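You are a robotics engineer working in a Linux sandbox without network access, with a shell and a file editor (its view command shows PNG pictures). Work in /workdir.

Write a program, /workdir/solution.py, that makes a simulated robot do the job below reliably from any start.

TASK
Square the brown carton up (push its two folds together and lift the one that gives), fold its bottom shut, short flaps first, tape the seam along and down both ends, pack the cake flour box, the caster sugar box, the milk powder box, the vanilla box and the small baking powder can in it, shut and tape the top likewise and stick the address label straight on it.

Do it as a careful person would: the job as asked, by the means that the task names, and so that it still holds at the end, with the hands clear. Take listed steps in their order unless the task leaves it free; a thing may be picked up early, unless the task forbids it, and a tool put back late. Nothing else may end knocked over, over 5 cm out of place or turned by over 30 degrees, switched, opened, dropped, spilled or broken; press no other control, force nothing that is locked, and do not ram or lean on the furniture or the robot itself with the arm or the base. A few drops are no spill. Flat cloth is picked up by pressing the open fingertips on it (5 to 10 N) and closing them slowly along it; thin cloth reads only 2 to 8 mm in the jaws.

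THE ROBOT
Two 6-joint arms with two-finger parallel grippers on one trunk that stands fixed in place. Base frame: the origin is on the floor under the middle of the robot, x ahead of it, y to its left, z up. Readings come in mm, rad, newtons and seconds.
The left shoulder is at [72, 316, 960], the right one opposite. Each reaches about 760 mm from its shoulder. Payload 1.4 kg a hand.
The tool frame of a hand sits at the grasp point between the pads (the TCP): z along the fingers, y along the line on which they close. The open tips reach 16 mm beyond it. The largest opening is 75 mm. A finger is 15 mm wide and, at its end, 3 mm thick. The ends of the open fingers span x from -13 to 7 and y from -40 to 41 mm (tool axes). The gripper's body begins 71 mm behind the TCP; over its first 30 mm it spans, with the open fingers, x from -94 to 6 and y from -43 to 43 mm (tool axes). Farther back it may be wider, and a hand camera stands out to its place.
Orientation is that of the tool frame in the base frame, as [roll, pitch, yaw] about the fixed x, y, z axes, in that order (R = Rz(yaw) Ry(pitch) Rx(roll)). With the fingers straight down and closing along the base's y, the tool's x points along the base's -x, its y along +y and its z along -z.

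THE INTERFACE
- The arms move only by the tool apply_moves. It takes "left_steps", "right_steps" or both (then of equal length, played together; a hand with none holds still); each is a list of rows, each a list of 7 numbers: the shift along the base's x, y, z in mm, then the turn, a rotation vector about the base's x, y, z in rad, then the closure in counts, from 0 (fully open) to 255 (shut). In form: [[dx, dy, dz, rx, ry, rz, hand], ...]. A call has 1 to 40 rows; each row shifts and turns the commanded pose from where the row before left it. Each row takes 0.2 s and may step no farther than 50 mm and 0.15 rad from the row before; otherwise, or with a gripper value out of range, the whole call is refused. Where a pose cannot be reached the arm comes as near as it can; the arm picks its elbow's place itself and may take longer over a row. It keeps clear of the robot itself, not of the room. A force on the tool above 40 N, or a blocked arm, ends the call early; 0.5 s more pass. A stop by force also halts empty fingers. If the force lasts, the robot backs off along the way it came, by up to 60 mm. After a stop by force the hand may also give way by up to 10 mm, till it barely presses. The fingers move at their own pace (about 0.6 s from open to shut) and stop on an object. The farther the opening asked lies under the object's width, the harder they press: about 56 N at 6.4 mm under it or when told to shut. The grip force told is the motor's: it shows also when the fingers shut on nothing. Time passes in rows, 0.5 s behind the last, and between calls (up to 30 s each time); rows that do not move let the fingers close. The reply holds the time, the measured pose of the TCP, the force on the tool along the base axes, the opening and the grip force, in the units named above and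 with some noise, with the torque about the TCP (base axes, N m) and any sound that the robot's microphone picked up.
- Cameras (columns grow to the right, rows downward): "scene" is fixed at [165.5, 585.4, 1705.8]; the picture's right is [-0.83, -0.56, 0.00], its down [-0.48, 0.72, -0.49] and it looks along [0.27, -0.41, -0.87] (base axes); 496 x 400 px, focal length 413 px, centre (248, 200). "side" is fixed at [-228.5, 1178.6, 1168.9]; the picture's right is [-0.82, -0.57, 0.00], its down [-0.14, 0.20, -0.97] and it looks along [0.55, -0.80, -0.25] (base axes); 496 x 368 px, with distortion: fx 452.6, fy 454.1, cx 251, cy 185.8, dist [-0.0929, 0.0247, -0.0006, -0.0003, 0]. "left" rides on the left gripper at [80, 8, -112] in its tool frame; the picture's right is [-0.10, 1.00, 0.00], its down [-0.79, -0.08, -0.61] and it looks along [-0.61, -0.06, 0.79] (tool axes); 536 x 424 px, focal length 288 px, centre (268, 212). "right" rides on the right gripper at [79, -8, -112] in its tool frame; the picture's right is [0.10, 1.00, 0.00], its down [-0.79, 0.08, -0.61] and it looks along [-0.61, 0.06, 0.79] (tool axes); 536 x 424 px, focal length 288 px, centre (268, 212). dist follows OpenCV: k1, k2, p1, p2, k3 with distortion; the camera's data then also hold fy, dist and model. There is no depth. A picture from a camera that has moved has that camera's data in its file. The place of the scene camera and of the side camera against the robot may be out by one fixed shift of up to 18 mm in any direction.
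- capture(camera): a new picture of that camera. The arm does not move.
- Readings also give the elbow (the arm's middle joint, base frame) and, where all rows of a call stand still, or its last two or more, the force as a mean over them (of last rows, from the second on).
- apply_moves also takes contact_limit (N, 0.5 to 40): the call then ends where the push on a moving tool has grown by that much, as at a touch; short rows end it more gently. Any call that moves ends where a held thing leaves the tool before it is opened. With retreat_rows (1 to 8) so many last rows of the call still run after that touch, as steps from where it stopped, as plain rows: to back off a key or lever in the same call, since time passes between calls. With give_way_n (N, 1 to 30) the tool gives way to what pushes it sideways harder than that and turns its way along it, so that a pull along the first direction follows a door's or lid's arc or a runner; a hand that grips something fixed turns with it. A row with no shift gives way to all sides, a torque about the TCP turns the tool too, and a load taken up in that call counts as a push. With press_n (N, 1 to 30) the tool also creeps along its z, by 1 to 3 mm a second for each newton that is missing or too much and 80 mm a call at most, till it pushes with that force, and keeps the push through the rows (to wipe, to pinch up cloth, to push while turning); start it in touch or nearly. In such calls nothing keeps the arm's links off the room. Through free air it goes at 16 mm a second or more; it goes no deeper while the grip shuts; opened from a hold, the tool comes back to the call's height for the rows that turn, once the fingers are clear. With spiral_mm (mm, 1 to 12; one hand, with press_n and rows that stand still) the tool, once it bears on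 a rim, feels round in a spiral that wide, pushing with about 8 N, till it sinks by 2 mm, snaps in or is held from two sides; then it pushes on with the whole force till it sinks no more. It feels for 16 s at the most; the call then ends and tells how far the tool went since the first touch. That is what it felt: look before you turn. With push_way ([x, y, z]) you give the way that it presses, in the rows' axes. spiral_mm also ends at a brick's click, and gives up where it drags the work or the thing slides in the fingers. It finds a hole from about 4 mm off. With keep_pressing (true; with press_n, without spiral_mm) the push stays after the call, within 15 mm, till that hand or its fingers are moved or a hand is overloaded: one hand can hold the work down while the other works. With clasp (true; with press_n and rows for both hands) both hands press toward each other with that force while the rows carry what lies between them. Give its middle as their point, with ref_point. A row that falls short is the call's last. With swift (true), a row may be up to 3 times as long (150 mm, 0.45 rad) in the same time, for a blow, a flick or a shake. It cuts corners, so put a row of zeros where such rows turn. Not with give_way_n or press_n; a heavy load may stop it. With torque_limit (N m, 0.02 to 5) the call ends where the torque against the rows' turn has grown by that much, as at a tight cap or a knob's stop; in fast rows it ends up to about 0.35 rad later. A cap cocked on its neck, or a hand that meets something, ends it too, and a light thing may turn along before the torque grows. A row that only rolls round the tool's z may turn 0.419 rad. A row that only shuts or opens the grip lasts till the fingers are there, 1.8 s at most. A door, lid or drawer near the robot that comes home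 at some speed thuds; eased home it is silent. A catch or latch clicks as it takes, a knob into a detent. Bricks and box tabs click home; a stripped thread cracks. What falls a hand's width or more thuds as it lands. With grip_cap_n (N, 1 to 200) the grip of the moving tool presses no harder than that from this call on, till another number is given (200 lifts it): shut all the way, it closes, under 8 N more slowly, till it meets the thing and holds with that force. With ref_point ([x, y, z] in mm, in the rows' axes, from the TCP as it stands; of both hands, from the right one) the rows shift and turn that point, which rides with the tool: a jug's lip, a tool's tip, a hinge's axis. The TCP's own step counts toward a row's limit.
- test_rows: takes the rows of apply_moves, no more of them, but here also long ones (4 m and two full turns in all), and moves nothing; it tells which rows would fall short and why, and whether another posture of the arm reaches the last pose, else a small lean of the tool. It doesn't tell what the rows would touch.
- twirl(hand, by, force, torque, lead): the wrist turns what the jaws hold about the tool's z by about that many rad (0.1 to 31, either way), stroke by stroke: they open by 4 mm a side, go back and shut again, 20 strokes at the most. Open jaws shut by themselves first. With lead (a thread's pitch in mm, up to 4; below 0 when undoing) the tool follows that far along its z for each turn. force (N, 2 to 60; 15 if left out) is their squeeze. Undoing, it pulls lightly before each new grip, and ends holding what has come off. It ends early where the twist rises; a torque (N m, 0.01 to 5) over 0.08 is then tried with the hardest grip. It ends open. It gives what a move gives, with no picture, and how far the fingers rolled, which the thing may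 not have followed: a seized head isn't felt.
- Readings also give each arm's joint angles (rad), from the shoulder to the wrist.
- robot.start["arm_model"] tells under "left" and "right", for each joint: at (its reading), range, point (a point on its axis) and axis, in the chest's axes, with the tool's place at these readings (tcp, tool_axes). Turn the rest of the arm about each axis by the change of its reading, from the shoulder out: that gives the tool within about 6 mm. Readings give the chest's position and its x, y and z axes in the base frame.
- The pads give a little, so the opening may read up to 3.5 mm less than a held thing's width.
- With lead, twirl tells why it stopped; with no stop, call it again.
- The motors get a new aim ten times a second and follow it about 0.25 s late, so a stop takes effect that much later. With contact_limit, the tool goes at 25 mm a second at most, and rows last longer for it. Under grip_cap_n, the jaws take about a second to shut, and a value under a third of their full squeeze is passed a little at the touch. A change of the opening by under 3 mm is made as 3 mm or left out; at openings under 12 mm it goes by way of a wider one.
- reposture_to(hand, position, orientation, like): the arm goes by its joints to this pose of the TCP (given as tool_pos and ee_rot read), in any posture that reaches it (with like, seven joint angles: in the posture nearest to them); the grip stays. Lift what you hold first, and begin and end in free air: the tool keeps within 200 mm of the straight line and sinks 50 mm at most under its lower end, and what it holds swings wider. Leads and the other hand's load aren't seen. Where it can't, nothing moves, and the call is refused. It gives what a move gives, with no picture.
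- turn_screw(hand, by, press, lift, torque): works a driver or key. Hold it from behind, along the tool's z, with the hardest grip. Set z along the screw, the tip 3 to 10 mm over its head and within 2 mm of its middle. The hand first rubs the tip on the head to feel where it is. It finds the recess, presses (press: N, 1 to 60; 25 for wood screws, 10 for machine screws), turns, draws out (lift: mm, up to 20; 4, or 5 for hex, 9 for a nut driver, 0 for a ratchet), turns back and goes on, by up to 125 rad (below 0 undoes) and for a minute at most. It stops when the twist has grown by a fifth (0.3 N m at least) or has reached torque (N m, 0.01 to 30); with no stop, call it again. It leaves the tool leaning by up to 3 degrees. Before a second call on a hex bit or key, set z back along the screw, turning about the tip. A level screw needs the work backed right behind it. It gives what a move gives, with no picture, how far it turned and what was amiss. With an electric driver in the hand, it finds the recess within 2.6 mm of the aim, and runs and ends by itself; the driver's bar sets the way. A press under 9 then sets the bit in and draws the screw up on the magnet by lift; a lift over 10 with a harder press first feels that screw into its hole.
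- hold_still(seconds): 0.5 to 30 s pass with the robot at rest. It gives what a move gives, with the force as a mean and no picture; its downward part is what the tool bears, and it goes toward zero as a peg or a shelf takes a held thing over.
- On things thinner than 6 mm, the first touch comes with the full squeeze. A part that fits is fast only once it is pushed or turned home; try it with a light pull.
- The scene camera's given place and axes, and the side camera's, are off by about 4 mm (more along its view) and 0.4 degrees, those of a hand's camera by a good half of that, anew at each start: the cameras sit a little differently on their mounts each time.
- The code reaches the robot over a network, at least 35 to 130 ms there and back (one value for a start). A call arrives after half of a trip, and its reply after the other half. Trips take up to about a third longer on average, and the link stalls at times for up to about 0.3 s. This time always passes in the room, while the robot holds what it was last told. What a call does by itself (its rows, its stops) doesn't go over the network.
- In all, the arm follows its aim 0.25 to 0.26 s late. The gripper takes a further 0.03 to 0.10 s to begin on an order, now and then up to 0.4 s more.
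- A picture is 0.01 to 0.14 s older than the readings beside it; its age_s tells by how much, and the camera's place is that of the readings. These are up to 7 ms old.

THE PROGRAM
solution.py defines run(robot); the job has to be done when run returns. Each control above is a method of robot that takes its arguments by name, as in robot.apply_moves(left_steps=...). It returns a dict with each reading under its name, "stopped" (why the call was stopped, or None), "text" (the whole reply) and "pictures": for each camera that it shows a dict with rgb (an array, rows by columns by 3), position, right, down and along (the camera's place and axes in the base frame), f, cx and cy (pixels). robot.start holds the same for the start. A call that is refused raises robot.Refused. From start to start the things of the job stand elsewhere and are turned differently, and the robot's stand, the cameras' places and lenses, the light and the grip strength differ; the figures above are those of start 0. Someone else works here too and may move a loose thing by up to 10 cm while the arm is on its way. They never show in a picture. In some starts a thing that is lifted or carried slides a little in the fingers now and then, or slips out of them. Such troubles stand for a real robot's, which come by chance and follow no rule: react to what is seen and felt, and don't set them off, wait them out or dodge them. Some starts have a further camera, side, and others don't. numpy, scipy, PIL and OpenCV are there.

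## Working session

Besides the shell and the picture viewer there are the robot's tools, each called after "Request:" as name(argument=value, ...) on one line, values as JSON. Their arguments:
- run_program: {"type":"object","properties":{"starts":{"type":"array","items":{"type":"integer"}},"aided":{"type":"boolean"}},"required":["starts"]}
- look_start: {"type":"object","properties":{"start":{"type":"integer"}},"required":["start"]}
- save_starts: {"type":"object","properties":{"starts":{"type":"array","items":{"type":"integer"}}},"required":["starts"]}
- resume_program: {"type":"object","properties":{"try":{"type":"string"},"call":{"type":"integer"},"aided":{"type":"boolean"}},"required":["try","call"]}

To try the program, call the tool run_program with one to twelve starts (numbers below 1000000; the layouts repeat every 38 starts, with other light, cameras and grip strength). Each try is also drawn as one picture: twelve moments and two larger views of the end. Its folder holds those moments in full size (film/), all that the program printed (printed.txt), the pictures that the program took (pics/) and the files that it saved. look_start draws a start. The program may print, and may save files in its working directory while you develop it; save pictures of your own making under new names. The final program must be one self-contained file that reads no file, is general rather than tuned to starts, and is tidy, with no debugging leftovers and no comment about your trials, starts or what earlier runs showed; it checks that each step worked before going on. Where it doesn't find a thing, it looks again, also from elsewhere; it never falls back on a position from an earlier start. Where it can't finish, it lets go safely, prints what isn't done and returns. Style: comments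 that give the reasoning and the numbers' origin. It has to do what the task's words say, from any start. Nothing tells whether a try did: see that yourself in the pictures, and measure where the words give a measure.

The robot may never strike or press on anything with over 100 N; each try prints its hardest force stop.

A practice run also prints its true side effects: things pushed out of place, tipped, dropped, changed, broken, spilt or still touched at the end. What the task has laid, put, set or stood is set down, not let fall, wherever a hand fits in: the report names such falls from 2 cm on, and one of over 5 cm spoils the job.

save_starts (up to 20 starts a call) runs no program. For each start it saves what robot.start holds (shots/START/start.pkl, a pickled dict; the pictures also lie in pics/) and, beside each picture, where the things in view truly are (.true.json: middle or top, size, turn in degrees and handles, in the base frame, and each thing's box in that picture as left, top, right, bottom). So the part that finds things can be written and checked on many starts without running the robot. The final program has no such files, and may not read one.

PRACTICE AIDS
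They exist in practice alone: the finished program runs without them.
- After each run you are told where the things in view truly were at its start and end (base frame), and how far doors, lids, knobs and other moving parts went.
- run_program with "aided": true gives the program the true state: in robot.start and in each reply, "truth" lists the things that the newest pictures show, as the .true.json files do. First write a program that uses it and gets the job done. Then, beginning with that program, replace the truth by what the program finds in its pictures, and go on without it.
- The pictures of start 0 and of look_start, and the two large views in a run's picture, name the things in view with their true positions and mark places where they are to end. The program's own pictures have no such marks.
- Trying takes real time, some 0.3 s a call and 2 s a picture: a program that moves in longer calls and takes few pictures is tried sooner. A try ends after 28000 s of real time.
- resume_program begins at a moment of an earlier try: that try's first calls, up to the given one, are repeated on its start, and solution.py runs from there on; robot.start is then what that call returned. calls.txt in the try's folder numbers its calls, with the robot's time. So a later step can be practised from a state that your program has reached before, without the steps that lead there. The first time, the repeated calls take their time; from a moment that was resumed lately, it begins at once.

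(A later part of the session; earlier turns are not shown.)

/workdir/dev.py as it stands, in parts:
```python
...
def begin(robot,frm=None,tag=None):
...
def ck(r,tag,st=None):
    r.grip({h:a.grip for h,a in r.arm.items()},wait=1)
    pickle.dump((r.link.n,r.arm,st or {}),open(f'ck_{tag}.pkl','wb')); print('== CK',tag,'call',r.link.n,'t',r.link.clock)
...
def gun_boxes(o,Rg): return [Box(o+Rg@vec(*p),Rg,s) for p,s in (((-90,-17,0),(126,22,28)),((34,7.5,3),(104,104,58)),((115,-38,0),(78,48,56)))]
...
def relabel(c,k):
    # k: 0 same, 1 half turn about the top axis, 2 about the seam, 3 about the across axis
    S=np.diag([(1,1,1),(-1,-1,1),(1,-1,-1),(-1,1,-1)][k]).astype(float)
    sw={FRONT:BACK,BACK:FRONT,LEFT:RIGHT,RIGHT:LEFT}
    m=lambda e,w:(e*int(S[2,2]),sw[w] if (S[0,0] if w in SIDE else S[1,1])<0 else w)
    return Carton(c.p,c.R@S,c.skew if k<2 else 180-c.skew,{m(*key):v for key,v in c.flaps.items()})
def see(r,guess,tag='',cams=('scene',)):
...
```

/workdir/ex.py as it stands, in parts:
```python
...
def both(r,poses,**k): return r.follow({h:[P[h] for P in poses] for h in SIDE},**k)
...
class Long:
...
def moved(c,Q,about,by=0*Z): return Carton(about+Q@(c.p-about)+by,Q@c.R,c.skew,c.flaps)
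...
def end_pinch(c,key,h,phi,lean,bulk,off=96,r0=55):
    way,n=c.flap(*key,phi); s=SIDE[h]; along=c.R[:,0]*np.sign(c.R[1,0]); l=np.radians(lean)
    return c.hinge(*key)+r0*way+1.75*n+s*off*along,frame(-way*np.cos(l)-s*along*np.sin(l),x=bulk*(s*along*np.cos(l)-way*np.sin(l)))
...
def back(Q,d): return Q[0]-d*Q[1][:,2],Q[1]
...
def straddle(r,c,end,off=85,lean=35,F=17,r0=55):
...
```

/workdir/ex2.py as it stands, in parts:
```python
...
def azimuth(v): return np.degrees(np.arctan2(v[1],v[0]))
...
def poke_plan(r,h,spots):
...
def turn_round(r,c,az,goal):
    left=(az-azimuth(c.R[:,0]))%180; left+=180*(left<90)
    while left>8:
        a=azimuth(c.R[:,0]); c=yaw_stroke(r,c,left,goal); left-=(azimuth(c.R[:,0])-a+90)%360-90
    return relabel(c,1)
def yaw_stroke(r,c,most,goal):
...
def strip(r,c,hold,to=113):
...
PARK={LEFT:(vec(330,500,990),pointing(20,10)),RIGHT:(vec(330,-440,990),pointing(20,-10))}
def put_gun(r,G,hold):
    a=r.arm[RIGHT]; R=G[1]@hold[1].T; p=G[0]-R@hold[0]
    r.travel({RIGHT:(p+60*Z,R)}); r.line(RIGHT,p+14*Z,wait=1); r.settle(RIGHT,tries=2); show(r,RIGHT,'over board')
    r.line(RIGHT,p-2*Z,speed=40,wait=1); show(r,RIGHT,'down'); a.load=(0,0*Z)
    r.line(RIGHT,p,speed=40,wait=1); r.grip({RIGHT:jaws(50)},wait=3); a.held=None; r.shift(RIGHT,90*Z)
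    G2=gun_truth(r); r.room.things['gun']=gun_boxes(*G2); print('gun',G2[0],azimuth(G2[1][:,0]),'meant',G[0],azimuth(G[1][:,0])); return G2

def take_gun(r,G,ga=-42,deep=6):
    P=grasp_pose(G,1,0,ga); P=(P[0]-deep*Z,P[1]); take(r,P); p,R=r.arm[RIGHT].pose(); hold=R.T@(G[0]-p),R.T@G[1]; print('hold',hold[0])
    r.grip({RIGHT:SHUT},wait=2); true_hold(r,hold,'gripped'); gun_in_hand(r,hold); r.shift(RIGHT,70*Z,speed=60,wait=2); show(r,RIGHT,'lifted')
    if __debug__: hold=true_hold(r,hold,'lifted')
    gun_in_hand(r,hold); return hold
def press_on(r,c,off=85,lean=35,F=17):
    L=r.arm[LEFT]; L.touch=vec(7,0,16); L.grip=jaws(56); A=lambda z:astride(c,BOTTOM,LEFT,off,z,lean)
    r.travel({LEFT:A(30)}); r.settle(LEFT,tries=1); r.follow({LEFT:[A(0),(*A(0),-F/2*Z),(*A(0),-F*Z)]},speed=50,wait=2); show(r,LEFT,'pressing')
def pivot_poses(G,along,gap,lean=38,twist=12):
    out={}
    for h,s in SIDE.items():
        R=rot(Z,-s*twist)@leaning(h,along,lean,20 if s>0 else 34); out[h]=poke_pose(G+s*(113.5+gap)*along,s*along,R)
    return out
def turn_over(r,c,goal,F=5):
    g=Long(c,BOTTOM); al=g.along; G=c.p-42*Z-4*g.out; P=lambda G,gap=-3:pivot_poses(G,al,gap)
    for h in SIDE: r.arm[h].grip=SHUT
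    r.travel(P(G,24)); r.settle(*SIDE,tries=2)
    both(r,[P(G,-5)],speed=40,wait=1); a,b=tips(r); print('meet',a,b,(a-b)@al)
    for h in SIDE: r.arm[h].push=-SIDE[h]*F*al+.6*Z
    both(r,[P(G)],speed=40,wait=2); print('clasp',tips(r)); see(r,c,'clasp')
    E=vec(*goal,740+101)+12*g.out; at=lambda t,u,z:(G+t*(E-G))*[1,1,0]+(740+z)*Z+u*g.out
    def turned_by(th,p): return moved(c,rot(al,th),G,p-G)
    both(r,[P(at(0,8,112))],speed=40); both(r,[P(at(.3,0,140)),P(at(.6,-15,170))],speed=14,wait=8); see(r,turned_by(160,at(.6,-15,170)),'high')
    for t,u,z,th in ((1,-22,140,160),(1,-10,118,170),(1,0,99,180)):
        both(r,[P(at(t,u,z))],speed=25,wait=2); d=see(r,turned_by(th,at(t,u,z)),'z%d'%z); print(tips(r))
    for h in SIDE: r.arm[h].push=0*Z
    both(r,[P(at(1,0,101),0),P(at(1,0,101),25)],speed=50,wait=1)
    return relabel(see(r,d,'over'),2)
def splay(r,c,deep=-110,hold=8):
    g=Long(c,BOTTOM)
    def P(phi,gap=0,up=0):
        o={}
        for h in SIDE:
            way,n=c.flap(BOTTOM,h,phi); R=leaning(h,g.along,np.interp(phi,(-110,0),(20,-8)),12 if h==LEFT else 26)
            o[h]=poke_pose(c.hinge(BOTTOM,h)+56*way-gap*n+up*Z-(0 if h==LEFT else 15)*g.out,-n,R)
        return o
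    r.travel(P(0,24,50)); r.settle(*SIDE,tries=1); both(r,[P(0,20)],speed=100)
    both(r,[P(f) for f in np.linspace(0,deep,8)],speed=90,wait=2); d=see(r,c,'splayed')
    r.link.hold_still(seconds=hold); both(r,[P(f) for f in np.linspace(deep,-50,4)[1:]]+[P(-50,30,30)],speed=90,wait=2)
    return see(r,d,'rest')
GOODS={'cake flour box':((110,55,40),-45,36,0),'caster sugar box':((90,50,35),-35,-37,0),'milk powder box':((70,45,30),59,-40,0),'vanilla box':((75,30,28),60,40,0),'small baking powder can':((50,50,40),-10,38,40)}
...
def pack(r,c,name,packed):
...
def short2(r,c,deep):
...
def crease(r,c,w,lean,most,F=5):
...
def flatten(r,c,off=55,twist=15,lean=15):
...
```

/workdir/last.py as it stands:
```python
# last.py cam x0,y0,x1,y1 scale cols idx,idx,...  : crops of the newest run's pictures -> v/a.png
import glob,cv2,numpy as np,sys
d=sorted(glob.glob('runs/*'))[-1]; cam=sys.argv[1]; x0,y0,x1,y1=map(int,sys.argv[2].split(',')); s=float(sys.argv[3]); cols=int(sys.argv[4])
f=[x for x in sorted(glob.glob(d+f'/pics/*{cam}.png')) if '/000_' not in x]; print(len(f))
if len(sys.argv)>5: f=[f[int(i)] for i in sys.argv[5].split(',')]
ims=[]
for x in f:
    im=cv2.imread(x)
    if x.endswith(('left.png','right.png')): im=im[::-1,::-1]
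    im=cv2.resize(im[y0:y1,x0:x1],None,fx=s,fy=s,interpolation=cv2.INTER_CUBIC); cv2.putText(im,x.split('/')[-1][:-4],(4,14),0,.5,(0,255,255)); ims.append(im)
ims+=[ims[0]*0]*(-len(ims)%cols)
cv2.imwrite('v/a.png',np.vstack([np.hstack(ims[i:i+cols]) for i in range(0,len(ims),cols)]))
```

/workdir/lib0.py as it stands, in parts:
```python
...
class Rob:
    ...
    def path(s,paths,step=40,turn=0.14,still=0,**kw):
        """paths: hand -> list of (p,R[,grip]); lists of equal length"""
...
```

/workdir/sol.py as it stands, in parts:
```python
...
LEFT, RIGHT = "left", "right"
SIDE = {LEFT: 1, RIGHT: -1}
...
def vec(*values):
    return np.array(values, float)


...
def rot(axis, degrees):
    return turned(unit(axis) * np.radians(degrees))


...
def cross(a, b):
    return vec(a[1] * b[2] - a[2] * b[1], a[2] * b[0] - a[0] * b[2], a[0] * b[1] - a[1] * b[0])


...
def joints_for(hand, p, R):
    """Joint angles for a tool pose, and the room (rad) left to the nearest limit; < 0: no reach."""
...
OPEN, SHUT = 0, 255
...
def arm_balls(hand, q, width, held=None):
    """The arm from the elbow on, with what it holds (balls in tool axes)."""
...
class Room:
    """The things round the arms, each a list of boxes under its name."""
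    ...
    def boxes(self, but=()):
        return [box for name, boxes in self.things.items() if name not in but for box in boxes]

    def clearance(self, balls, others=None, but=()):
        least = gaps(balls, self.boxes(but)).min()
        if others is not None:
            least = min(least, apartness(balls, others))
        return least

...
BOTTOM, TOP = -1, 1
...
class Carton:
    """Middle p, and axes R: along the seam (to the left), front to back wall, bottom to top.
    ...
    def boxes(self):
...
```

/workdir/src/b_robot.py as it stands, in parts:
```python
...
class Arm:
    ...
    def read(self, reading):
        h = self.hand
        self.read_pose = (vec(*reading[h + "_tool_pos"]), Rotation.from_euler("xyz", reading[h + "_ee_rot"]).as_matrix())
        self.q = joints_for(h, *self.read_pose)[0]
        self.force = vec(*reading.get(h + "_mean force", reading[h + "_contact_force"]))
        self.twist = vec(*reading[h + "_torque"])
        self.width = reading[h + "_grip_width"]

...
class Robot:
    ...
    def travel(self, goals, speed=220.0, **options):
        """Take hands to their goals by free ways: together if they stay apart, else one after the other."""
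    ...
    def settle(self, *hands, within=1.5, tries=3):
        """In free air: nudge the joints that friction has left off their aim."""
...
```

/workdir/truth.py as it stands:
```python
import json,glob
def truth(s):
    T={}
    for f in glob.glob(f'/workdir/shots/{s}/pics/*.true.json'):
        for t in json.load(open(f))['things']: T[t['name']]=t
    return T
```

```bash
cd /workdir && cat > t14.py <<'EOF'
from ex2 import *
room=Room()
def scan(x,y,az,z,w,lean,off=98,r0=55):
    al=rot(Z,az)@X; c=Carton(vec(x,y,z),np.column_stack([al,cross(-Z,al),-Z])); g=Long(c,BOTTOM); key=(BOTTOM,getattr(g,w)); top=-1
    for f in range(0,81,4):
        P=end_pinch(c,key,LEFT,f,lean,1,off,r0); ok=True
        for Q in ([P,back(P,55)] if f==0 else [P]):
            q,rm=joints_for(LEFT,*Q)
            if rm<.08 or room.clearance(arm_balls(LEFT,q,20))<10: ok=False
        if not ok: break
        top=f
    return top
for z in (794,865):
  print('z',z)
  for x,y in ((370,20),(400,20),(430,20),(460,20),(490,20),(430,-40),(430,80)):
    print(x,y,' | '.join('%d: %s'%(az,' '.join('%2d/%2d'%(scan(x,y,az,z,'near',l),scan(x,y,az,z,'far',l)) for l in (65,76,84))) for az in (90,100,110,120,130)))
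EOF
python3 t14.py
```

```text
z 794
370 20 90: 52/64 60/64 -1/-1 | 100: 72/56 60/52 -1/44 | 110: 72/52 -1/44 -1/28 | 120: -1/40 -1/32 -1/16 | 130: -1/36 -1/16 -1/-1
400 20 90: 48/68 56/68 -1/-1 | 100: 68/60 60/56 76/48 | 110: 72/56 76/48 -1/36 | 120: 80/52 -1/40 -1/24 | 130: -1/52 -1/36 -1/ 8
430 20 90: 44/72 52/72 -1/-1 | 100: 64/64 60/60 80/56 | 110: 72/60 80/52 -1/40 | 120: 80/56 -1/44 -1/28 | 130: 72/56 -1/40 -1/16
460 20 90: 36/72 44/76 -1/-1 | 100: 60/68 60/64 80/60 | 110: 72/60 80/56 68/48 | 120: 80/60 72/48 -1/36 | 130: 76/56 -1/44 -1/24
490 20 90: 32/-1 40/-1 -1/-1 | 100: 56/72 60/72 80/68 | 110: 72/64 80/60 76/56 | 120: 80/64 76/52 52/44 | 130: 80/60 64/48 -1/32
430 -40 90: 56/72 60/68 64/68 | 100: 72/64 80/60 76/52 | 110: 80/60 76/52 48/40 | 120: 80/60 64/48 -1/32 | 130: 72/60 -1/44 -1/20
430 80 90: -1/-1 -1/-1 -1/-1 | 100: 48/64 56/64 -1/-1 | 110: 72/60 60/56 72/48 | 120: 72/56 -1/48 -1/32 | 130: 80/52 -1/40 -1/20
z 865
370 20 90: 40/76 52/76 -1/-1 | 100: 68/72 60/68 80/64 | 110: 72/60 80/60 -1/60 | 120: 80/56 72/48 -1/40 | 130: 76/60 68/40 -1/24
400 20 90: 36/76 48/80 -1/-1 | 100: 64/76 60/72 80/68 | 110: 72/72 80/68 76/64 | 120: 80/68 76/60 -1/56 | 130: 80/72 72/56 -1/44
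430 20 90: 32/80 40/-1 -1/-1 | 100: 60/76 60/76 80/72 | 110: 72/72 80/72 80/64 | 120: 80/72 80/68 68/60 | 130: 80/72 72/64 -1/56
460 20 90: 28/-1 36/-1 -1/-1 | 100: 56/80 60/80 80/80 | 110: 72/76 80/72 80/72 | 120: 80/76 80/68 76/64 | 130: 80/76 76/68 64/60
490 20 90: 24/-1 32/-1 -1/-1 | 100: 52/80 60/80 80/80 | 110: 72/80 80/76 80/76 | 120: 80/76 80/72 80/68 | 130: 80/76 80/72 72/64
430 -40 90: 48/80 60/80 64/80 | 100: 72/76 80/76 80/76 | 110: 80/76 80/72 80/68 | 120: 80/76 80/68 72/64 | 130: 80/76 76/68 64/60
430 80 90: -1/-1 -1/-1 -1/-1 | 100: 40/76 48/76 -1/-1 | 110: 64/72 60/72 80/68 | 120: 72/68 80/68 72/60 | 130: 80/64 76/56 -1/52
```

```bash
cd /workdir && python3 - <<'EOF'
s=open('ex2.py').read()
s=s.replace("def turn_over(r,c,goal,F=5):","def turn_over(r,c,goal,az,F=5):")
s=s.replace("""    def turned_by(th,p): return moved(c,rot(al,th),G,p-G)
    both(r,[P(at(0,8,112))],speed=40); both(r,[P(at(.3,0,140)),P(at(.6,-15,170))],speed=14,wait=8)""","""    def turned_by(th,p): return moved(c,rot(Z,az-azimuth(g.along))@rot(g.along,th),G,p-G)
    both(r,[P(at(0,8,112))],speed=40); both(r,[P(at(.3,0,140))],speed=14); al=rot(Z,az)@X; P=lambda G,gap=-3:pivot_poses(G,al,gap)
    both(r,[{h:(*Q,-SIDE[h]*F*al+.6*Z) for h,Q in P(at(.6,-15,170)).items()}],speed=14,wait=8)""")
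s=s.replace("def splay(r,c,deep=-110,hold=8)","def splay(r,c,deep=-62,hold=6)").replace("np.linspace(deep,-50,4)[1:]]+[P(-50,30,30)]","np.linspace(deep,-25,3)[1:]]+[P(-25,25,30)]")
open('ex2.py','w').write(s)
EOF
cat > solution.py <<'EOF'
import sys; sys.path.insert(0,'/workdir')
from ex2 import *
import ex
ex.carton_truth=lambda r,c,tag='':see(r,c,tag)
def run(robot):
    r,st=begin(robot,'060','strip2'); c=st['c']; G=st['G']; r.room.things['gun']=gun_boxes(*G)
    c=st['c']=turn_over(r,c,(465,5),109); ck(r,'upright',st)
    c=st['c']=splay(r,c); r.travel({RIGHT:PARK[RIGHT]})
    if not __debug__: c.flaps[BOTTOM,LEFT]=c.flaps[BOTTOM,RIGHT]=-25; r.room.things['carton']=c.boxes()
    packed=[]
    for n in GOODS: c=st['c']=pack(r,c,n,packed)
    ck(r,'packed',st)
    c=short2(r,c,{LEFT:160,RIGHT:148}); r.travel({RIGHT:PARK[RIGHT]}); g=Long(c,BOTTOM)
    if not __debug__: c.flaps[BOTTOM,LEFT]=c.flaps[BOTTOM,RIGHT]=85; r.room.things['carton']=c.boxes()
    st['c']=c; ck(r,'short',st)
    c=crease(r,c,g.near,76,74)
    if not __debug__: c.flaps[BOTTOM,g.near]=42; r.room.things['carton']=c.boxes()
    c=crease(r,c,g.far,79,54)
    if not __debug__: c.flaps[BOTTOM,g.far]=30; r.room.things['carton']=c.boxes()
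    st['c']=c; ck(r,'long',st); c=flatten(r,c)
    if not __debug__: c.flaps[BOTTOM,g.far]=c.flaps[BOTTOM,g.near]=50; r.room.things['carton']=c.boxes()
    st['c']=c; ck(r,'flat',st)
    hold=st['hold']=take_gun(r,G); c,A=straddle(r,c,BOTTOM)
    if not __debug__: c.flaps[BOTTOM,g.far]=c.flaps[BOTTOM,g.near]=90; r.room.things['carton']=c.boxes()
    c=st['c']=strip(r,c,hold)
    G=st['G']=put_gun(r,(vec(465,-252,777),rot(Z,-45)),hold); ck(r,'strip1',st)
    if not __debug__: G=(vec(465,-252,777),rot(Z,-45)); r.room.things['gun']=gun_boxes(*G)
    c=st['c']=turn_round(r,c,115,(420,15)); ck(r,'yawed',st)
    r.travel({LEFT:PARK[LEFT]}); hold=st['hold']=take_gun(r,G); press_on(r,c); c=st['c']=strip(r,c,hold,20)
    st['G']=put_gun(r,(vec(465,-252,777),rot(Z,-45)),hold); ck(r,'strip2',st)
    c=st['c']=relabel(yaw_stroke(r,c,105,(400,20)),1); ck(r,'turned',st)
EOF
time python3 -O mock.py 1 | tail -120
```

```text
  File "/workdir/solution.py", line 8, in run
    c=st['c']=splay(r,c); r.travel({RIGHT:PARK[RIGHT]})
              ~~~~~^^^^^
  File "/workdir/ex2.py", line 111, in splay
    r.travel(P(0,24,50)); r.settle(*SIDE,tries=1); both(r,[P(0,20)],speed=100)
    ~~~~~~~~^^^^^^^^^^^^
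  File "/workdir/sol.py", line 348, in travel
    return self.follow({hand: [pose_at(hand, q) for q in way] for hand, way in ways.items()}, speed, **options)
           ~~~~~~~~~~~^^^^^^^^^^^^^^^^^^^^^^^^^^^^^^^^^^^^^^^^^^^^^^^^^^^^^^^^^^^^^^^^^^^^^^^^^^^^^^^^^^^^^^^^^
  File "/workdir/mock.py", line 32, in follow
    return _f(self,paths,*a,**k)
  File "/workdir/sol.py", line 296, in follow
    raise Trouble(f"the {hand} arm cannot reach {np.round(point[0])}")
sol.Trouble: the left arm cannot reach [460. 110. 967.]

   near travel 348 {'l|carton': 3}
   near both 90 {'l|carton': -1, 'r|carton': -2}
meet [351.7 125.8 820.7] [466.9 -62.4 818.5] 220.71163685092785
   near both 90 {'l|carton': -2, 'r|carton': -2}
clasp [array([350.7, 127.5, 820.7]), array([467.9, -64.2, 818.6])]
clasp
   near both 90 {'l|carton': -1, 'r|carton': -1}
   near both 90 {'l|carton': -1}
   near both 90 {'l|carton': -2}
high
   near both 90 {'l|carton': -9}
z140
[array([411. , 103.1, 876.5]), array([ 485.1, -109. ,  874.4])]
   near both 90 {'l|carton': -1, 'r|carton': -2}
z118
[array([421.2, 109.4, 854.5]), array([ 495.3, -102.7,  852.4])]
   near both 90 {'l|carton': -1, 'r|carton': -2}
z99
[array([429.8, 114.5, 835.5]), array([503.9, -97.6, 833.4])]
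   near both 90 {'l|carton': 0, 'r|carton': 0}
over
== CK upright call 318 t 0.0

real	0m1.854s
user	0m1.936s
sys	0m0.086s
```

```bash
cd /workdir && sed -i 's/turn_over(r,c,(465,5),109)/turn_over(r,c,(440,10),108)/' solution.py && time python3 -O mock.py 1 | grep -v "^\[arr\|^z[0-9]" | tail -150
```

```text
Traceback (most recent call last):
  File "/workdir/mock.py", line 35, in <module>
    try: runpy.run_path('/workdir/solution.py')['run'](Fake()); print('MOCK OK calls',len(ROWS),'robot s',round(sum(ROWS)*.2+len(ROWS)*.6),'cpu',round(time.time()-t,1),file=out)
         ~~~~~~~~~~~~~~~~~~~~~~~~~~~~~~~~~~~~~~~~~~~~~^^^^^^^^
  File "/workdir/solution.py", line 11, in run
    for n in GOODS: c=st['c']=pack(r,c,n,packed)
                              ~~~~^^^^^^^^^^^^^^
  File "/workdir/ex2.py", line 128, in pack
    L=r.arm[LEFT]; size,s,y,z=GOODS[name]; g=Long(c,BOTTOM); hold,P,up=place_plan(r,c,name,packed)
                                                             ^^^^^^^^^
ValueError: not enough values to unpack (expected 3, got 0)

   near travel 348 {'l|carton': 3}
   near both 90 {'l|carton': -1, 'r|carton': -2}
meet [351.7 125.8 820.7] [466.9 -62.4 818.5] 220.71163685092785
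   near both 90 {'l|carton': -2, 'r|carton': -2}
clasp [array([350.7, 127.5, 820.7]), array([467.9, -64.2, 818.6])]
clasp
   near both 90 {'l|carton': -1, 'r|carton': -1}
   near both 90 {'l|carton': -2}
   near both 90 {'l|carton': -2}
high
   near both 90 {'l|carton': -5}
   near both 90 {'l|carton': -1, 'r|carton': -2}
   near both 90 {'l|carton': -1, 'r|carton': -2}
   near both 90 {'l|carton': 0, 'r|carton': 0}
over
== CK upright call 318 t 0.0
   near both 90 {'l|carton': -2, 'r|carton': -2}
splayed
   ! 319 hold_still 
   near both 90 {'r|carton': 5}
rest
cake flour box gap,lean,pitch,off [  5.8  14.  -25.    0. ]
   near line 327 {'l|cake flour box': 10}
gripped l p=[440.8 322.  782.9] err=[-0.2 -0.  -0.1] rot=[-0.  0. -0.] F=[-2.1 -1.8 -1.2] w=0.0
over {'name': 'cake flour box', 'centre': [457.0, 333.0, 764.0], 'size': [110.0, 55.0, 40.0], 'yaw': -170.0, 'tilt': 0, 'foot_top_z': [744.0, 784.0], 'box': [194, 246, 209, 288]}
   near line 327 {'l|carton': 4}
low l p=[478.9 -21.6 815.6] err=[-0.2  0.1 -0.1] rot=[ 0.  0. -0.] F=[-2.1 -1.8 -1.2] w=0.0
   near line 327 {'l|table': 2, 'l|carton': -5}
down l p=[484.9 -19.7 790.4] err=[-0.2  0.1 -0.1] rot=[ 0.  0. -0.] F=[-2.1 -1.8 -1.2] w=0.0
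packed
  at [293.7  89.7 764. ] -170.0 0
caster sugar box gap,lean,pitch,off []

real	0m2.525s
user	0m2.681s
sys	0m0.052s
```

```bash
cd /workdir && cat >> ex2.py <<'EOF'
def slide(r,c,goal,az,F=7):
    deg=(az-azimuth(c.R[:,0])+90)%180-90; ts=np.linspace(0,1,4)
    cs=[moved(c,rot(Z,deg*t),c.p,t*(vec(*goal,c.p[2])-c.p)) for t in ts]; ways={}; ns={}
    for h,s in SIDE.items():
        ns[h]=[s*k.R[:,0] for k in cs]
        ways[h]=poke_plan(r,h,[(k.p+113.5*n+5*Z,n,k.boxes()) for k,n in zip(cs,ns[h])]); r.arm[h].grip=SHUT; r.arm[h].touch=vec(-3,0,16)
    off=lambda i,g,f=0:{h:(ways[h][i][0]+g*ns[h][i],ways[h][i][1],-f*ns[h][i]) for h in SIDE}
    r.travel({h:P[:2] for h,P in off(0,22).items()}); r.settle(*SIDE,tries=1)
    both(r,[off(0,-5)],speed=40,wait=1); both(r,[off(0,-3,F)],speed=40,wait=1); see(r,c,'clasp')
    both(r,[off(i,-3,F) for i in range(1,4)],speed=50,wait=2); see(r,cs[-1],'slid')
    both(r,[off(-1,0),off(-1,22)],speed=50,wait=1); return see(r,cs[-1],'free')
EOF
cat > solution.py <<'EOF'
import sys; sys.path.insert(0,'/workdir')
from ex2 import *
import ex
ex.carton_truth=lambda r,c,tag='':see(r,c,tag)
def run(robot):
    r,st=begin(robot,'061','packed'); c=st['c']; G=st['G']; r.room.things['gun']=gun_boxes(*G)
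    for n in GOODS: r.room.things.pop(n)
    c=short2(r,c,{LEFT:160,RIGHT:148})
    if not __debug__: c.flaps[BOTTOM,LEFT]=c.flaps[BOTTOM,RIGHT]=85; r.room.things['carton']=c.boxes()
    c=slide(r,c,(448,0),107); r.travel({RIGHT:PARK[RIGHT]}); g=Long(c,BOTTOM)
    st['c']=c; ck(r,'short',st)
    c=crease(r,c,g.near,76,74)
    if not __debug__: c.flaps[BOTTOM,g.near]=42; r.room.things['carton']=c.boxes()
    c=crease(r,c,g.far,79,54)
    if not __debug__: c.flaps[BOTTOM,g.far]=30; r.room.things['carton']=c.boxes()
    st['c']=c; ck(r,'long',st); c=flatten(r,c)
    if not __debug__: c.flaps[BOTTOM,g.far]=c.flaps[BOTTOM,g.near]=50; r.room.things['carton']=c.boxes()
    st['c']=c; ck(r,'flat',st)
    hold=st['hold']=take_gun(r,G); c,A=straddle(r,c,BOTTOM)
    if not __debug__: c.flaps[BOTTOM,g.far]=c.flaps[BOTTOM,g.near]=90; r.room.things['carton']=c.boxes()
    c=st['c']=strip(r,c,hold)
    G=st['G']=put_gun(r,(vec(465,-252,777),rot(Z,-45)),hold); ck(r,'strip1',st)
    if not __debug__: G=(vec(465,-252,777),rot(Z,-45)); r.room.things['gun']=gun_boxes(*G)
    c=st['c']=turn_round(r,c,115,(420,15)); ck(r,'yawed',st)
    r.travel({LEFT:PARK[LEFT]}); hold=st['hold']=take_gun(r,G); press_on(r,c); c=st['c']=strip(r,c,hold,20)
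    st['G']=put_gun(r,(vec(465,-252,777),rot(Z,-45)),hold); ck(r,'strip2',st)
    c=st['c']=relabel(yaw_stroke(r,c,105,(400,20)),1); ck(r,'turned',st)
EOF
time python3 -O mock.py 1 | grep -v "^\[arr\|^z[0-9]" | cut -c1-200 | tail -150
```

```text
MOCK OK calls 100 robot s 271 cpu 11.5
   near travel 348 {'l|carton': -1}
   near both 90 {'l|carton': -3, 'r|carton': -2}
deep
   ! 447 hold_still 
   near both 90 {'l|carton': -2, 'r|carton': 2}
rest
   near both 90 {'l|carton': -2, 'r|carton': -2}
   near both 90 {'l|carton': -2, 'r|carton': -1}
clasp
   near both 90 {'l|carton': -2}
slid
   near both 90 {'l|carton': 0, 'r|gun': 11, 'r|carton': 0}
free
== CK short call 447 t 0.0
w 0.0 top 74
   near crease 157 {'l|carton': -2}
top
 l p=[398.8  84.  859.5] err=[ 0. -0. -0.] rot=[0. 0. 0.] F=[-1.9  2.9 -2.1] w=0.0
   ! 448 hold_still 
   near crease 159 {'l|carton': 5}
rest
w 0.0 top 52
   near crease 157 {'l|carton': -2}
top
 l p=[449.7 106.5 877.9] err=[0. 0. 0.] rot=[ 0. -0.  0.] F=[-1.9  2.9 -2.1] w=0.0
   ! 449 hold_still 
rest
== CK long call 449 t 0.0
   near line 327 {'l|carton': 2}
touch
   near line 327 {'l|carton': -2}
 l p=[476.4  86.7 914. ] err=[0. 0. 0.] rot=[-0. -0.  0.] F=[-1.9  2.9 -2.1] w=0.0
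   near line 327 {'l|carton': -2}
 l p=[476.4  86.6 902.3] err=[ 0.  -0.   0.1] rot=[-0. -0.  0.] F=[-1.9  2.9 -2.1] w=0.0
   near line 327 {'l|carton': -1}
 l p=[476.4  86.6 884.3] err=[ 0.  -0.   0.1] rot=[-0. -0.  0.] F=[-1.9  2.9 -2.1] w=0.0
   near line 327 {'l|carton': -13}
 l p=[476.4  86.6 866.3] err=[ 0.1 -0.   0.1] rot=[-0. -0.  0.] F=[-1.9  2.9 -2.1] w=0.0
   ! 450 hold_still 
   near flatten 168 {'l|carton': -1}
rest
== CK flat call 450 t 0.0
   near line 327 {'r|carton': 0}
   near line 327 {'r|carton': -5}
gripped r p=[ 437.3 -220.7  770.9] err=[-0.3 -0.1 -0.1] rot=[-0.   0.1 -0. ] F=[ 0.6 -0.8 -0.2] w=0.0
hold [ 42.1 -17.3  -6.1]
lifted r p=[ 437.1 -220.8  840.9] err=[-0.5 -0.2 -0.1] rot=[-0.1  0.1 -0. ] F=[ 0.6 -0.8 -0.2] w=0.0
   near straddle 206 {'l|carton': 2}
on
 l p=[422.   84.6 897.8] err=[-0.2  0.  -0.1] rot=[ 0.  0. -0.] F=[-1.9  2.9 -2.1] w=70.29411764705883
   near straddle 207 {'l|carton': -2}
72
 l p=[422.2  84.6 880.2] err=[0. 0. 0.] rot=[ 0. -0. -0.] F=[-1.9  2.9 -2.1] w=47.647058823529406
   near straddle 208 {'l|carton': -2}
shut
 l p=[422.4  84.6 863.4] err=[0.3 0.  0.1] rot=[ 0.  -0.1  0. ] F=[-1.9  2.9 -2.1] w=40.0
   near strip 54 {'r|carton': -3, 'l|carton': 0}
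wall #452 roller [-124.7   -0.3  -48.1] true [-107.9    5.7  -71.6] axis [-0.1 -0. ] psi -35 slip [ 71. -17.   0.] [0. 0.] F [-1.   0.3 -0.2]
   near strip 55 {'r|carton': -3}
up #453 roller [-124.7   -0.4  -12.1] true [-107.8    5.7  -35.6] axis [-0.1 -0. ] psi -35 slip [ 71. -17.   0.] [0. 0.] F [-1.   0.3 -0.2]
   near strip 56 {'r|carton': -1, 'l|carton': 0}
over
   near strip 57 {'r|carton': -8}
touch #454 roller [-100.1   -0.1    9.9] true [-102.3    6.   -18.9] axis [-0.1  0. ] psi 5 slip [ 71. -17.   0.] [0. 0.] F [-1.   0.3 -0.2]
   near strip 58 {'r|carton': -4}
top #455 roller [-100.     0.1   14.2] true [-102.1    6.3  -14.6] axis [-0.1 -0. ] psi 5 slip [ 71. -17.   0.] [0. 0.] F [-1.   0.3 -0.2]
   near onward 61 {'r|carton': -5}
s-60 #456 roller [-59.9   0.   14.2] true [-64.6   6.2 -14.3] axis [-0.1 -0. ] psi 10 slip [ 71. -17.   0.] [0. 0.] F [-1.   0.3 -0.2]
   near onward 61 {'r|carton': -4}
s-15 #457 roller [-14.9   0.   14.2] true [-19.6   6.1 -14.3] axis [-0.1 -0. ] psi 10 slip [ 71. -17.   0.] [0. 0.] F [-1.   0.3 -0.2]
   near strip 63 {'l|carton': 0}
left off
   near onward 61 {'r|carton': -3}
s105 #458 roller [105.2  -0.   14.2] true [100.5   6.1 -14.3] axis [-0. -0.] psi 10 slip [ 71. -17.   0.] [0. 0.] F [-1.   0.3 -0.2]
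   near strip 65 {'r|carton': -1}
taped
   near line 327 {'r|table': -6}
over board r p=[ 422.5 -234.7  784.8] err=[-0.5 -0.2 -0.1] rot=[-0.1  0.1 -0. ] F=[ 0.6 -0.8 -0.2] w=0.0
   near line 327 {'r|table': -22}
down r p=[ 422.5 -234.7  768.8] err=[-0.5 -0.2 -0.1] rot=[-0.1  0.1 -0. ] F=[ 0.6 -0.8 -0.2] w=0.0
   near line 327 {'r|table': -20}
gun [ 460.8 -278.   777. ] 2.0 meant [ 465. -252.  777.] -45.0
== CK strip1 call 460 t 0.0
   near travel 348 {'l|table': 8, 'l|carton': 5, 'r|carton': 3, 'r|gun': 11}
   near yaw_stroke 47 {'l|carton': -1, 'r|carton': -13}
turned 111
   near yaw_stroke 47 {'l|carton': -1, 'r|carton': -1}
turned 76
== CK yawed call 460 t 0.0
gripped r p=[ 423.  -234.5  770.9] err=[-0.3 -0.1 -0.1] rot=[-0.   0.1 -0. ] F=[ 0.6 -0.8 -0.2] w=0.0
hold [ 42.1 -17.3  -6.1]
lifted r p=[ 422.8 -234.5  840.9] err=[-0.5 -0.2 -0.1] rot=[-0.1  0.1 -0. ] F=[ 0.6 -0.8 -0.2] w=0.0
   near press_on 81 {'l|carton': 0}
pressing l p=[382.9  95.2 863.4] err=[0.3 0.  0.1] rot=[ 0.  -0.1  0. ] F=[-1.9  2.9 -2.1] w=55.88235294117647
   near strip 54 {'r|carton': -3, 'l|carton': 0}
wall #462 roller [-124.7   -0.4  -48.1] true [-107.8    5.7  -71.6] axis [-0.1 -0. ] psi -35 slip [ 71. -17.   0.] [0. 0.] F [-1.   0.2 -0.2]
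   near strip 55 {'r|carton': -3}
up #463 roller [-124.7   -0.4  -12.1] true [-107.8    5.7  -35.6] axis [-0.2 -0. ] psi -35 slip [ 71. -17.   0.] [0. 0.] F [-1.   0.2 -0.2]
   near strip 56 {'r|carton': -1, 'l|carton': 0}
over
   near strip 57 {'r|carton': -7}
touch #464 roller [-100.1   -0.1    9.9] true [-102.3    6.   -18.9] axis [-0.1  0. ] psi 5 slip [ 71. -17.   0.] [0. 0.] F [-1.   0.2 -0.2]
   near strip 58 {'r|carton': -3}
top #465 roller [-100.     0.1   14.2] true [-102.2    6.3  -14.6] axis [-0.1 -0.1] psi 5 slip [ 71. -17.   0.] [0. 0.] F [-1.   0.2 -0.2]
   near onward 61 {'r|carton': -4}
s-60 #466 roller [-59.9   0.   14.2] true [-64.6   6.2 -14.3] axis [-0.1 -0. ] psi 10 slip [ 71. -17.   0.] [0. 0.] F [-1.   0.2 -0.2]
   near onward 61 {'r|carton': -4}
s-15 #467 roller [-14.9   0.   14.2] true [-19.6   6.1 -14.3] axis [-0.1 -0. ] psi 10 slip [ 71. -17.   0.] [0. 0.] F [-1.   0.2 -0.2]
   near strip 63 {'l|carton': 0}
left off
   near onward 61 {'r|carton': -4}
s12 #468 roller [12.1  0.  14.2] true [  7.4   6.1 -14.3] axis [-0.1 -0. ] psi 10 slip [ 71. -17.   0.] [0. 0.] F [-1.   0.2 -0.2]
   near strip 65 {'r|carton': -2}
taped
   near line 327 {'r|table': -6}
over board r p=[ 422.5 -234.7  784.8] err=[-0.5 -0.2 -0.1] rot=[-0.1  0.1 -0. ] F=[ 0.6 -0.8 -0.2] w=0.0
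   near line 327 {'r|table': -22}
down r p=[ 422.5 -234.7  768.8] err=[-0.5 -0.2 -0.1] rot=[-0.1  0.1 -0. ] F=[ 0.6 -0.8 -0.2] w=0.0
   near line 327 {'r|table': -20}
gun [ 460.8 -278.   777. ] 2.0 meant [ 465. -252.  777.] -45.0
== CK strip2 call 470 t 0.0
   near travel 348 {'l|carton': 2, 'r|carton': 0}
   near yaw_stroke 47 {'l|carton': -1, 'r|carton': -5}
turned 103
== CK turned call 470 t 0.0

real	0m12.558s
user	0m12.638s
sys	0m0.120s
```

```bash
cd /workdir && sed -i 's/slide(r,c,(448,0),107)/slide(r,c,(450,18),107)/' solution.py && python3 -O mock.py 1 | grep "top \|MOCK\|r|carton\|gun'" | cut -c1-200 | head -20
```

```text
MOCK OK calls 100 robot s 271 cpu 16.1
   near both 90 {'l|carton': -3, 'r|carton': -2}
   near both 90 {'l|carton': -2, 'r|carton': 2}
   near both 90 {'l|carton': -2, 'r|carton': -2}
   near both 90 {'l|carton': -2, 'r|carton': -1}
   near both 90 {'l|carton': -2, 'r|carton': 2}
   near both 90 {'l|carton': 0, 'r|carton': 0}
w 0.0 top 74
w 0.0 top 54
   near strip 54 {'r|carton': -3, 'l|carton': 0}
   near strip 55 {'r|carton': -3}
   near strip 56 {'r|carton': -1, 'l|carton': 0}
   near strip 57 {'r|carton': -8}
   near strip 58 {'r|carton': -4}
top #455 roller [-100.     0.1   14.2] true [-102.1    6.3  -14.6] axis [-0.1 -0. ] psi 5 slip [ 71. -17.   0.] [0. 0.] F [-1.   0.3 -0.2]
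   near onward 61 {'r|carton': -5}
   near onward 61 {'r|carton': -4}
   near onward 61 {'r|carton': -3}
   near strip 65 {'r|carton': -1}
   near travel 348 {'l|table': 8, 'l|carton': 5, 'r|carton': 3}
```

Request:
resume_program(try="061_start36", call=446, aided=true)

```text
start 36: the program crashed; ended at 769 s after 7 calls; force stops 0; side effects: kit carton right is still touched; kit carton left top is still touched; kit carton right top is still touched; picture: runs/062_start36/film.png
truly, at the start (base frame, mm): brown carton middle [423.0, 95.0, 742.0], turned -88.0 degrees; cake flour box middle [457.0, 333.0, 764.0], turned -170.0 degrees; brown carton inside top [379.0, 94.0, 818.0], turned -88.0 degrees; caster sugar box middle [442.0, 417.0, 761.0], turned -170.0 degrees; milk powder box middle [472.0, 500.0, 759.0], turned -170.0 degrees; vanilla box middle [455.0, 566.0, 758.0], turned -170.0 degrees; small baking powder can middle [365.0, 514.0, 764.0], turned -170.0 degrees; address label middle [393.0, -417.0, 823.0], turned -88.0 degrees; brown carton back bottom flap middle [338.0, -57.0, 751.0], turned to 0.0 degrees (shut 90.0, open 0.0); brown carton front bottom flap middle [334.0, 92.0, 742.0], turned to 0.0 degrees (shut 90.0, open 0.0); brown carton left bottom flap middle [337.0, 128.0, 748.0], turned to 0.0 degrees (shut 90.0, open 0.0); brown carton back wall middle [427.0, -55.0, 751.0], turned to 178.0 degrees (shut 90.0, open 0.0); brown carton left wall middle [422.0, 130.0, 748.0], turned to 2.0 degrees (shut 90.0, open 0.0); brown carton back top flap middle [516.0, -53.0, 751.0], turned to 0.0 degrees (shut 90.0, open 0.0); brown carton front top flap middle [512.0, 97.0, 742.0], turned to 0.0 degrees (shut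 90.0, open 0.0); brown carton left top flap middle [507.0, 132.0, 748.0], turned to 0.0 degrees (shut 90.0, open 0.0)
truly, at the end (base frame, mm): brown carton middle [361.0, -33.0, 805.0], turned 123.0 degrees; cake flour box middle [480.0, -14.0, 771.0], turned 124.0 degrees; caster sugar box middle [417.0, -43.0, 774.0], turned 125.0 degrees; milk powder box middle [357.0, 51.0, 772.0], turned 125.0 degrees; vanilla box middle [424.0, 76.0, 766.0], turned 123.0 degrees; small baking powder can middle [461.0, 13.0, 811.0], turned 124.0 degrees; address label middle [393.0, -417.0, 823.0], turned -88.0 degrees; brown carton left top flap middle [489.0, -78.0, 883.0], turned to 2.3 degrees (shut 90.0, open 0.0); brown carton right top flap middle [369.0, 107.0, 885.0], turned to 2.3 degrees (shut 90.0, open 0.0); brown carton right wall middle [362.0, 105.0, 800.0], turned to 87.6 degrees (shut 90.0, open 0.0); brown carton left wall middle [484.0, -82.0, 798.0], turned to 87.6 degrees (shut 90.0, open 0.0); brown carton front top flap middle [370.0, -28.0, 893.0], turned to 5.0 degrees (shut 90.0, open 0.0); brown carton back top flap middle [489.0, 57.0, 882.0], turned to 4.8 degrees (shut 90.0, open 0.0); brown carton front bottom flap middle [389.0, -14.0, 752.0], turned to 90.1 degrees (shut 90.0, open 0.0); brown carton back wall middle [486.0, 56.0, 793.0], turned to 92.4 degrees (shut 90.0, open 0.0); brown carton back bottom flap middle [450.0, 33.0, 746.0], turned to 90.1 degrees (shut 90.0, open 0.0)
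truly, parts that move: brown carton back bottom flap turns from 90 (shut) to 0 (open) degrees: 0 at the start, 0 to 90.2 on the way, 90.1 at the end; brown carton front bottom flap turns from 90 (shut) to 0 (open) degrees: 0 at the start, 0 to 90.3 on the way, 90.1 at the end; brown carton left bottom flap turns from 90 (shut) to 0 (open) degrees: 0 at the start, 0 to 90 on the way, 89.8 at the end; brown carton back wall turns from 90 (shut) to 0 (open) degrees: 178 at the start, 92.4 to 178 on the way, 92.4 at the end; brown carton left wall turns from 90 (shut) to 0 (open) degrees: 2 at the start, 2 to 87.6 on the way, 87.6 at the end; brown carton back top flap turns from 90 (shut) to 0 (open) degrees: 0 at the start, 0 to 5.2 on the way, 4.8 at the end; brown carton front top flap turns from 90 (shut) to 0 (open) degrees: 0 at the start, 0 to 5.1 on the way, 5 at the end; brown carton left top flap turns from 90 (shut) to 0 (open) degrees: 0 at the start, -46 to 2.4 on the way, 2.3 at the end
Traceback (most recent call last):
  File "solution.py", line 10, in run
    c=slide(r,c,(450,18),107); r.travel({RIGHT:PARK[RIGHT]}); g=Long(c,BOTTOM)
  File "/workdir/ex2.py", line 176, in slide
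    r.travel({h:P[:2] for h,P in off(0,22).items()}); r.settle(*SIDE,tries=1)
    ~~~~~~~~^^^^^^^^^^^^^^^^^^^^^^^^^^^^^^^^^^^^^^^^
  File "/workdir/sol.py", line 343, in travel
    ways = {hand: self.room.route(self.arm[hand], goal, None) for hand, goal in goals.items()}
                  ~~~~~~~~~~~~~~~^^^^^^^^^^^^^^^^^^^^^^^^^^^^
  File "/workdir/sol.py", line 526, in route
    raise Trouble(f"the {hand} arm finds no free way to {np.round(goal[0])}")
sol.Trouble: the left arm finds no free way to [330. 130. 813.]
```

```bash
cd /workdir && cat $(ls -d runs/*|tail -1)/log.txt; python3 last.py scene 130,110,370,300 2.5 2
```

```text
deep #450 p [427.3   8.5 792.4] az 125 el -0 pitch -90 skew 92.5 tf=90 tl=90 tb=90 tr=90 bf=5 bl=2 bb=5 br=2 res 0.8/6
rest #453 p [407.2   0.3 799.3] az 123 el 1 pitch -94 skew 92.4 tf=90 tl=90 tb=90 tr=90 bf=5 bl=2 bb=5 br=2 res 0.4/6
2
```

View /workdir/v/a.png

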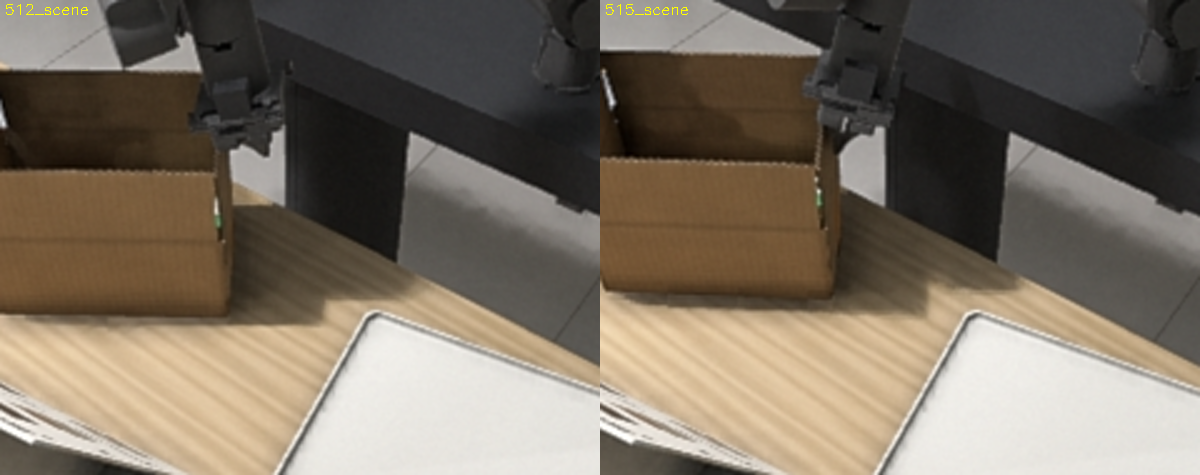

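```bash
cd /workdir && grep "#" runs/061_start36/log.txt | cut -c1-170; grep "#" runs/060_start36/log.txt | grep skew | cut -c1-170 | tail -8;  grep "#" runs/050_start36/log.txt | grep skew | cut -c1-170 | tail -8
```

```text
clasp #324 p [422.6  32.5 867.7] az 121 el -1 pitch -90 skew 87.5 bb=90 bl=90 bf=90 br=90 tb=5 res 0.5/6
high #327 p [400.   24.9 846.2] az 119 el 6 pitch 107 skew 87.5 bb=90 bl=90 bf=90 br=90 tb=5 tf=5 tr=2 res 0.6/7
z140 #329 p [395.3  20.9 818.5] az 119 el 6 pitch 103 skew 87.5 bb=90 bl=90 bf=90 br=90 tb=5 tf=5 tr=2 res 0.6/7
z118 #331 p [406.   22.  804.5] az 120 el 1 pitch 99 skew 87.5 bb=90 bl=90 bf=90 br=90 tb=5 tf=5 tr=2 res 0.5/7
z99 #333 p [406.8  22.  792.3] az 120 el 0 pitch 90 skew 87.5 bb=90 bl=90 bf=90 br=90 tb=5 tf=5 tr=2 res 0.5/6
over #335 p [406.9  22.1 792.3] az 120 el 0 pitch 90 skew 87.5 bb=90 bl=90 bf=90 br=90 tb=5 tf=5 tr=2 res 0.5/6
splayed #341 p [415.   26.  792.3] az 124 el 0 pitch -90 skew 92.5 tf=90 tl=90 tb=90 tr=90 bf=5 bl=-48 bb=5 br=-46 res 0.5/6
rest #344 p [411.4  18.5 792.3] az 126 el 0 pitch -90 skew 92.5 tf=90 tl=90 tb=90 tr=90 bf=5 bl=-26 bb=5 br=-25 res 0.5/6
packed #366 p [414.6  16.  792.4] az 125 el -0 pitch -90 skew 92.5 tf=90 tl=90 tb=90 tr=90 bf=5 bl=-26 bb=5 br=-25 res 0.5/6
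packed #386 p [413.8  14.  792.4] az 125 el -0 pitch -90 skew 92.5 tf=90 tl=90 tb=90 tr=90 bf=5 bl=-26 bb=5 br=-25 res 0.5/6
packed #405 p [413.5  12.8 792.3] az 126 el 0 pitch -90 skew 92.5 tf=90 tl=90 tb=90 tr=90 bf=5 bl=-26 bb=5 br=-25 res 0.6/6
packed #425 p [413.5  12.8 792.3] az 126 el 0 pitch -90 skew 92.5 tf=90 tl=90 tb=90 tr=90 bf=5 bl=-26 bb=5 br=-25 res 0.6/6
packed #445 p [413.4  12.6 792.2] az 126 el -0 pitch -90 skew 92.5 tf=90 tl=90 tb=90 tr=90 bf=5 bl=-26 bb=5 br=-25 res 0.6/5
taped #307 p [420.3  38.2 866.2] az 121 el -0 pitch -90 skew 87.5 bb=90 bl=90 bf=90 br=90 tb=5 res 0.5/4
clasp #324 p [423.5  32.5 869.1] az 121 el -1 pitch -91 skew 87.5 bb=90 bl=90 bf=90 br=90 tb=5 tr=2 res 0.7/5
z105 #326 p [442.3  39.8 884.4] az 120 el 1 pitch -109 skew 87.5 bb=90 bl=90 bf=90 br=90 tb=5 tr=2 res 0.7/5
z116 #328 p [450.6  43.5 888.3] az 120 el 2 pitch -117 skew 87.5 bb=90 bl=90 bf=90 br=90 tb=5 tr=2 res 0.6/5
z127 #330 p [462.3  51.7 878.5] az 120 el 2 pitch -141 skew 87.5 bb=90 bl=90 bf=90 br=90 tb=5 tr=2 res 0.6/5
z145 #332 p [445.9  42.  835.3] az 117 el 1 pitch 152 skew 87.5 bb=90 bl=90 bf=90 br=90 tb=5 tl=1 tf=5 tr=2 res 0.5/5
z120 #334 p [459.9  50.3 828.5] az 117 el 2 pitch 173 skew 87.5 bb=90 bl=90 bf=90 br=90 tb=5 tl=2 tf=5 tr=2 res 0.5/5
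z99 #336 p [474.1  54.8 819.4] az 118 el 0 pitch 179 skew 87.5 bb=90 bl=90 bf=90 br=90 tb=5 tl=2 tf=5 tr=2 res 0.8/5
handed #144 p [415.7  28.6 866.3] along az 119 el 0 top pitch -90 skew 89.4 bf=45 bb=52 bl=87 br=88 tf=1 res 0.6/6
z24 #146 p [426.1  34.2 866.4] along az 118 el 0 top pitch -90 skew 89.4 bf=63 bl=88 br=88 bb=30 res 0.6/6
z0 #148 p [400.8  21.  870.3] along az 118 el 0 top pitch -85 skew 89.5 bf=75 br=89 bb=29 bl=89 tf=13 res 0.5/6
17N #150 p [396.8  18.8 868.5] along az 118 el 0 top pitch -85 skew 89.5 bf=78 br=89 bb=27 bl=89 tf=16 res 0.7/6
14N #153 p [396.   18.  868.5] along az 118 el 0 top pitch -85 skew 89.5 bf=79 br=89 bb=26 bl=89 tf=16 res 0.4/6
11N #155 p [397.   18.9 868.5] along az 118 el 0 top pitch -85 skew 89.5 bf=78 br=89 bb=26 bl=89 tf=16 res 0.7/6
8N #157 p [397.   19.  868.5] along az 118 el 0 top pitch -85 skew 89.5 bf=78 br=89 bb=26 bl=89 tf=16 res 0.4/6
rest #159 p [430.9  36.8 866.4] along az 119 el 0 top pitch -90 skew 89.1 bf=46 bl=87 bb=26 br=86 tf=4 res 0.7/6
```

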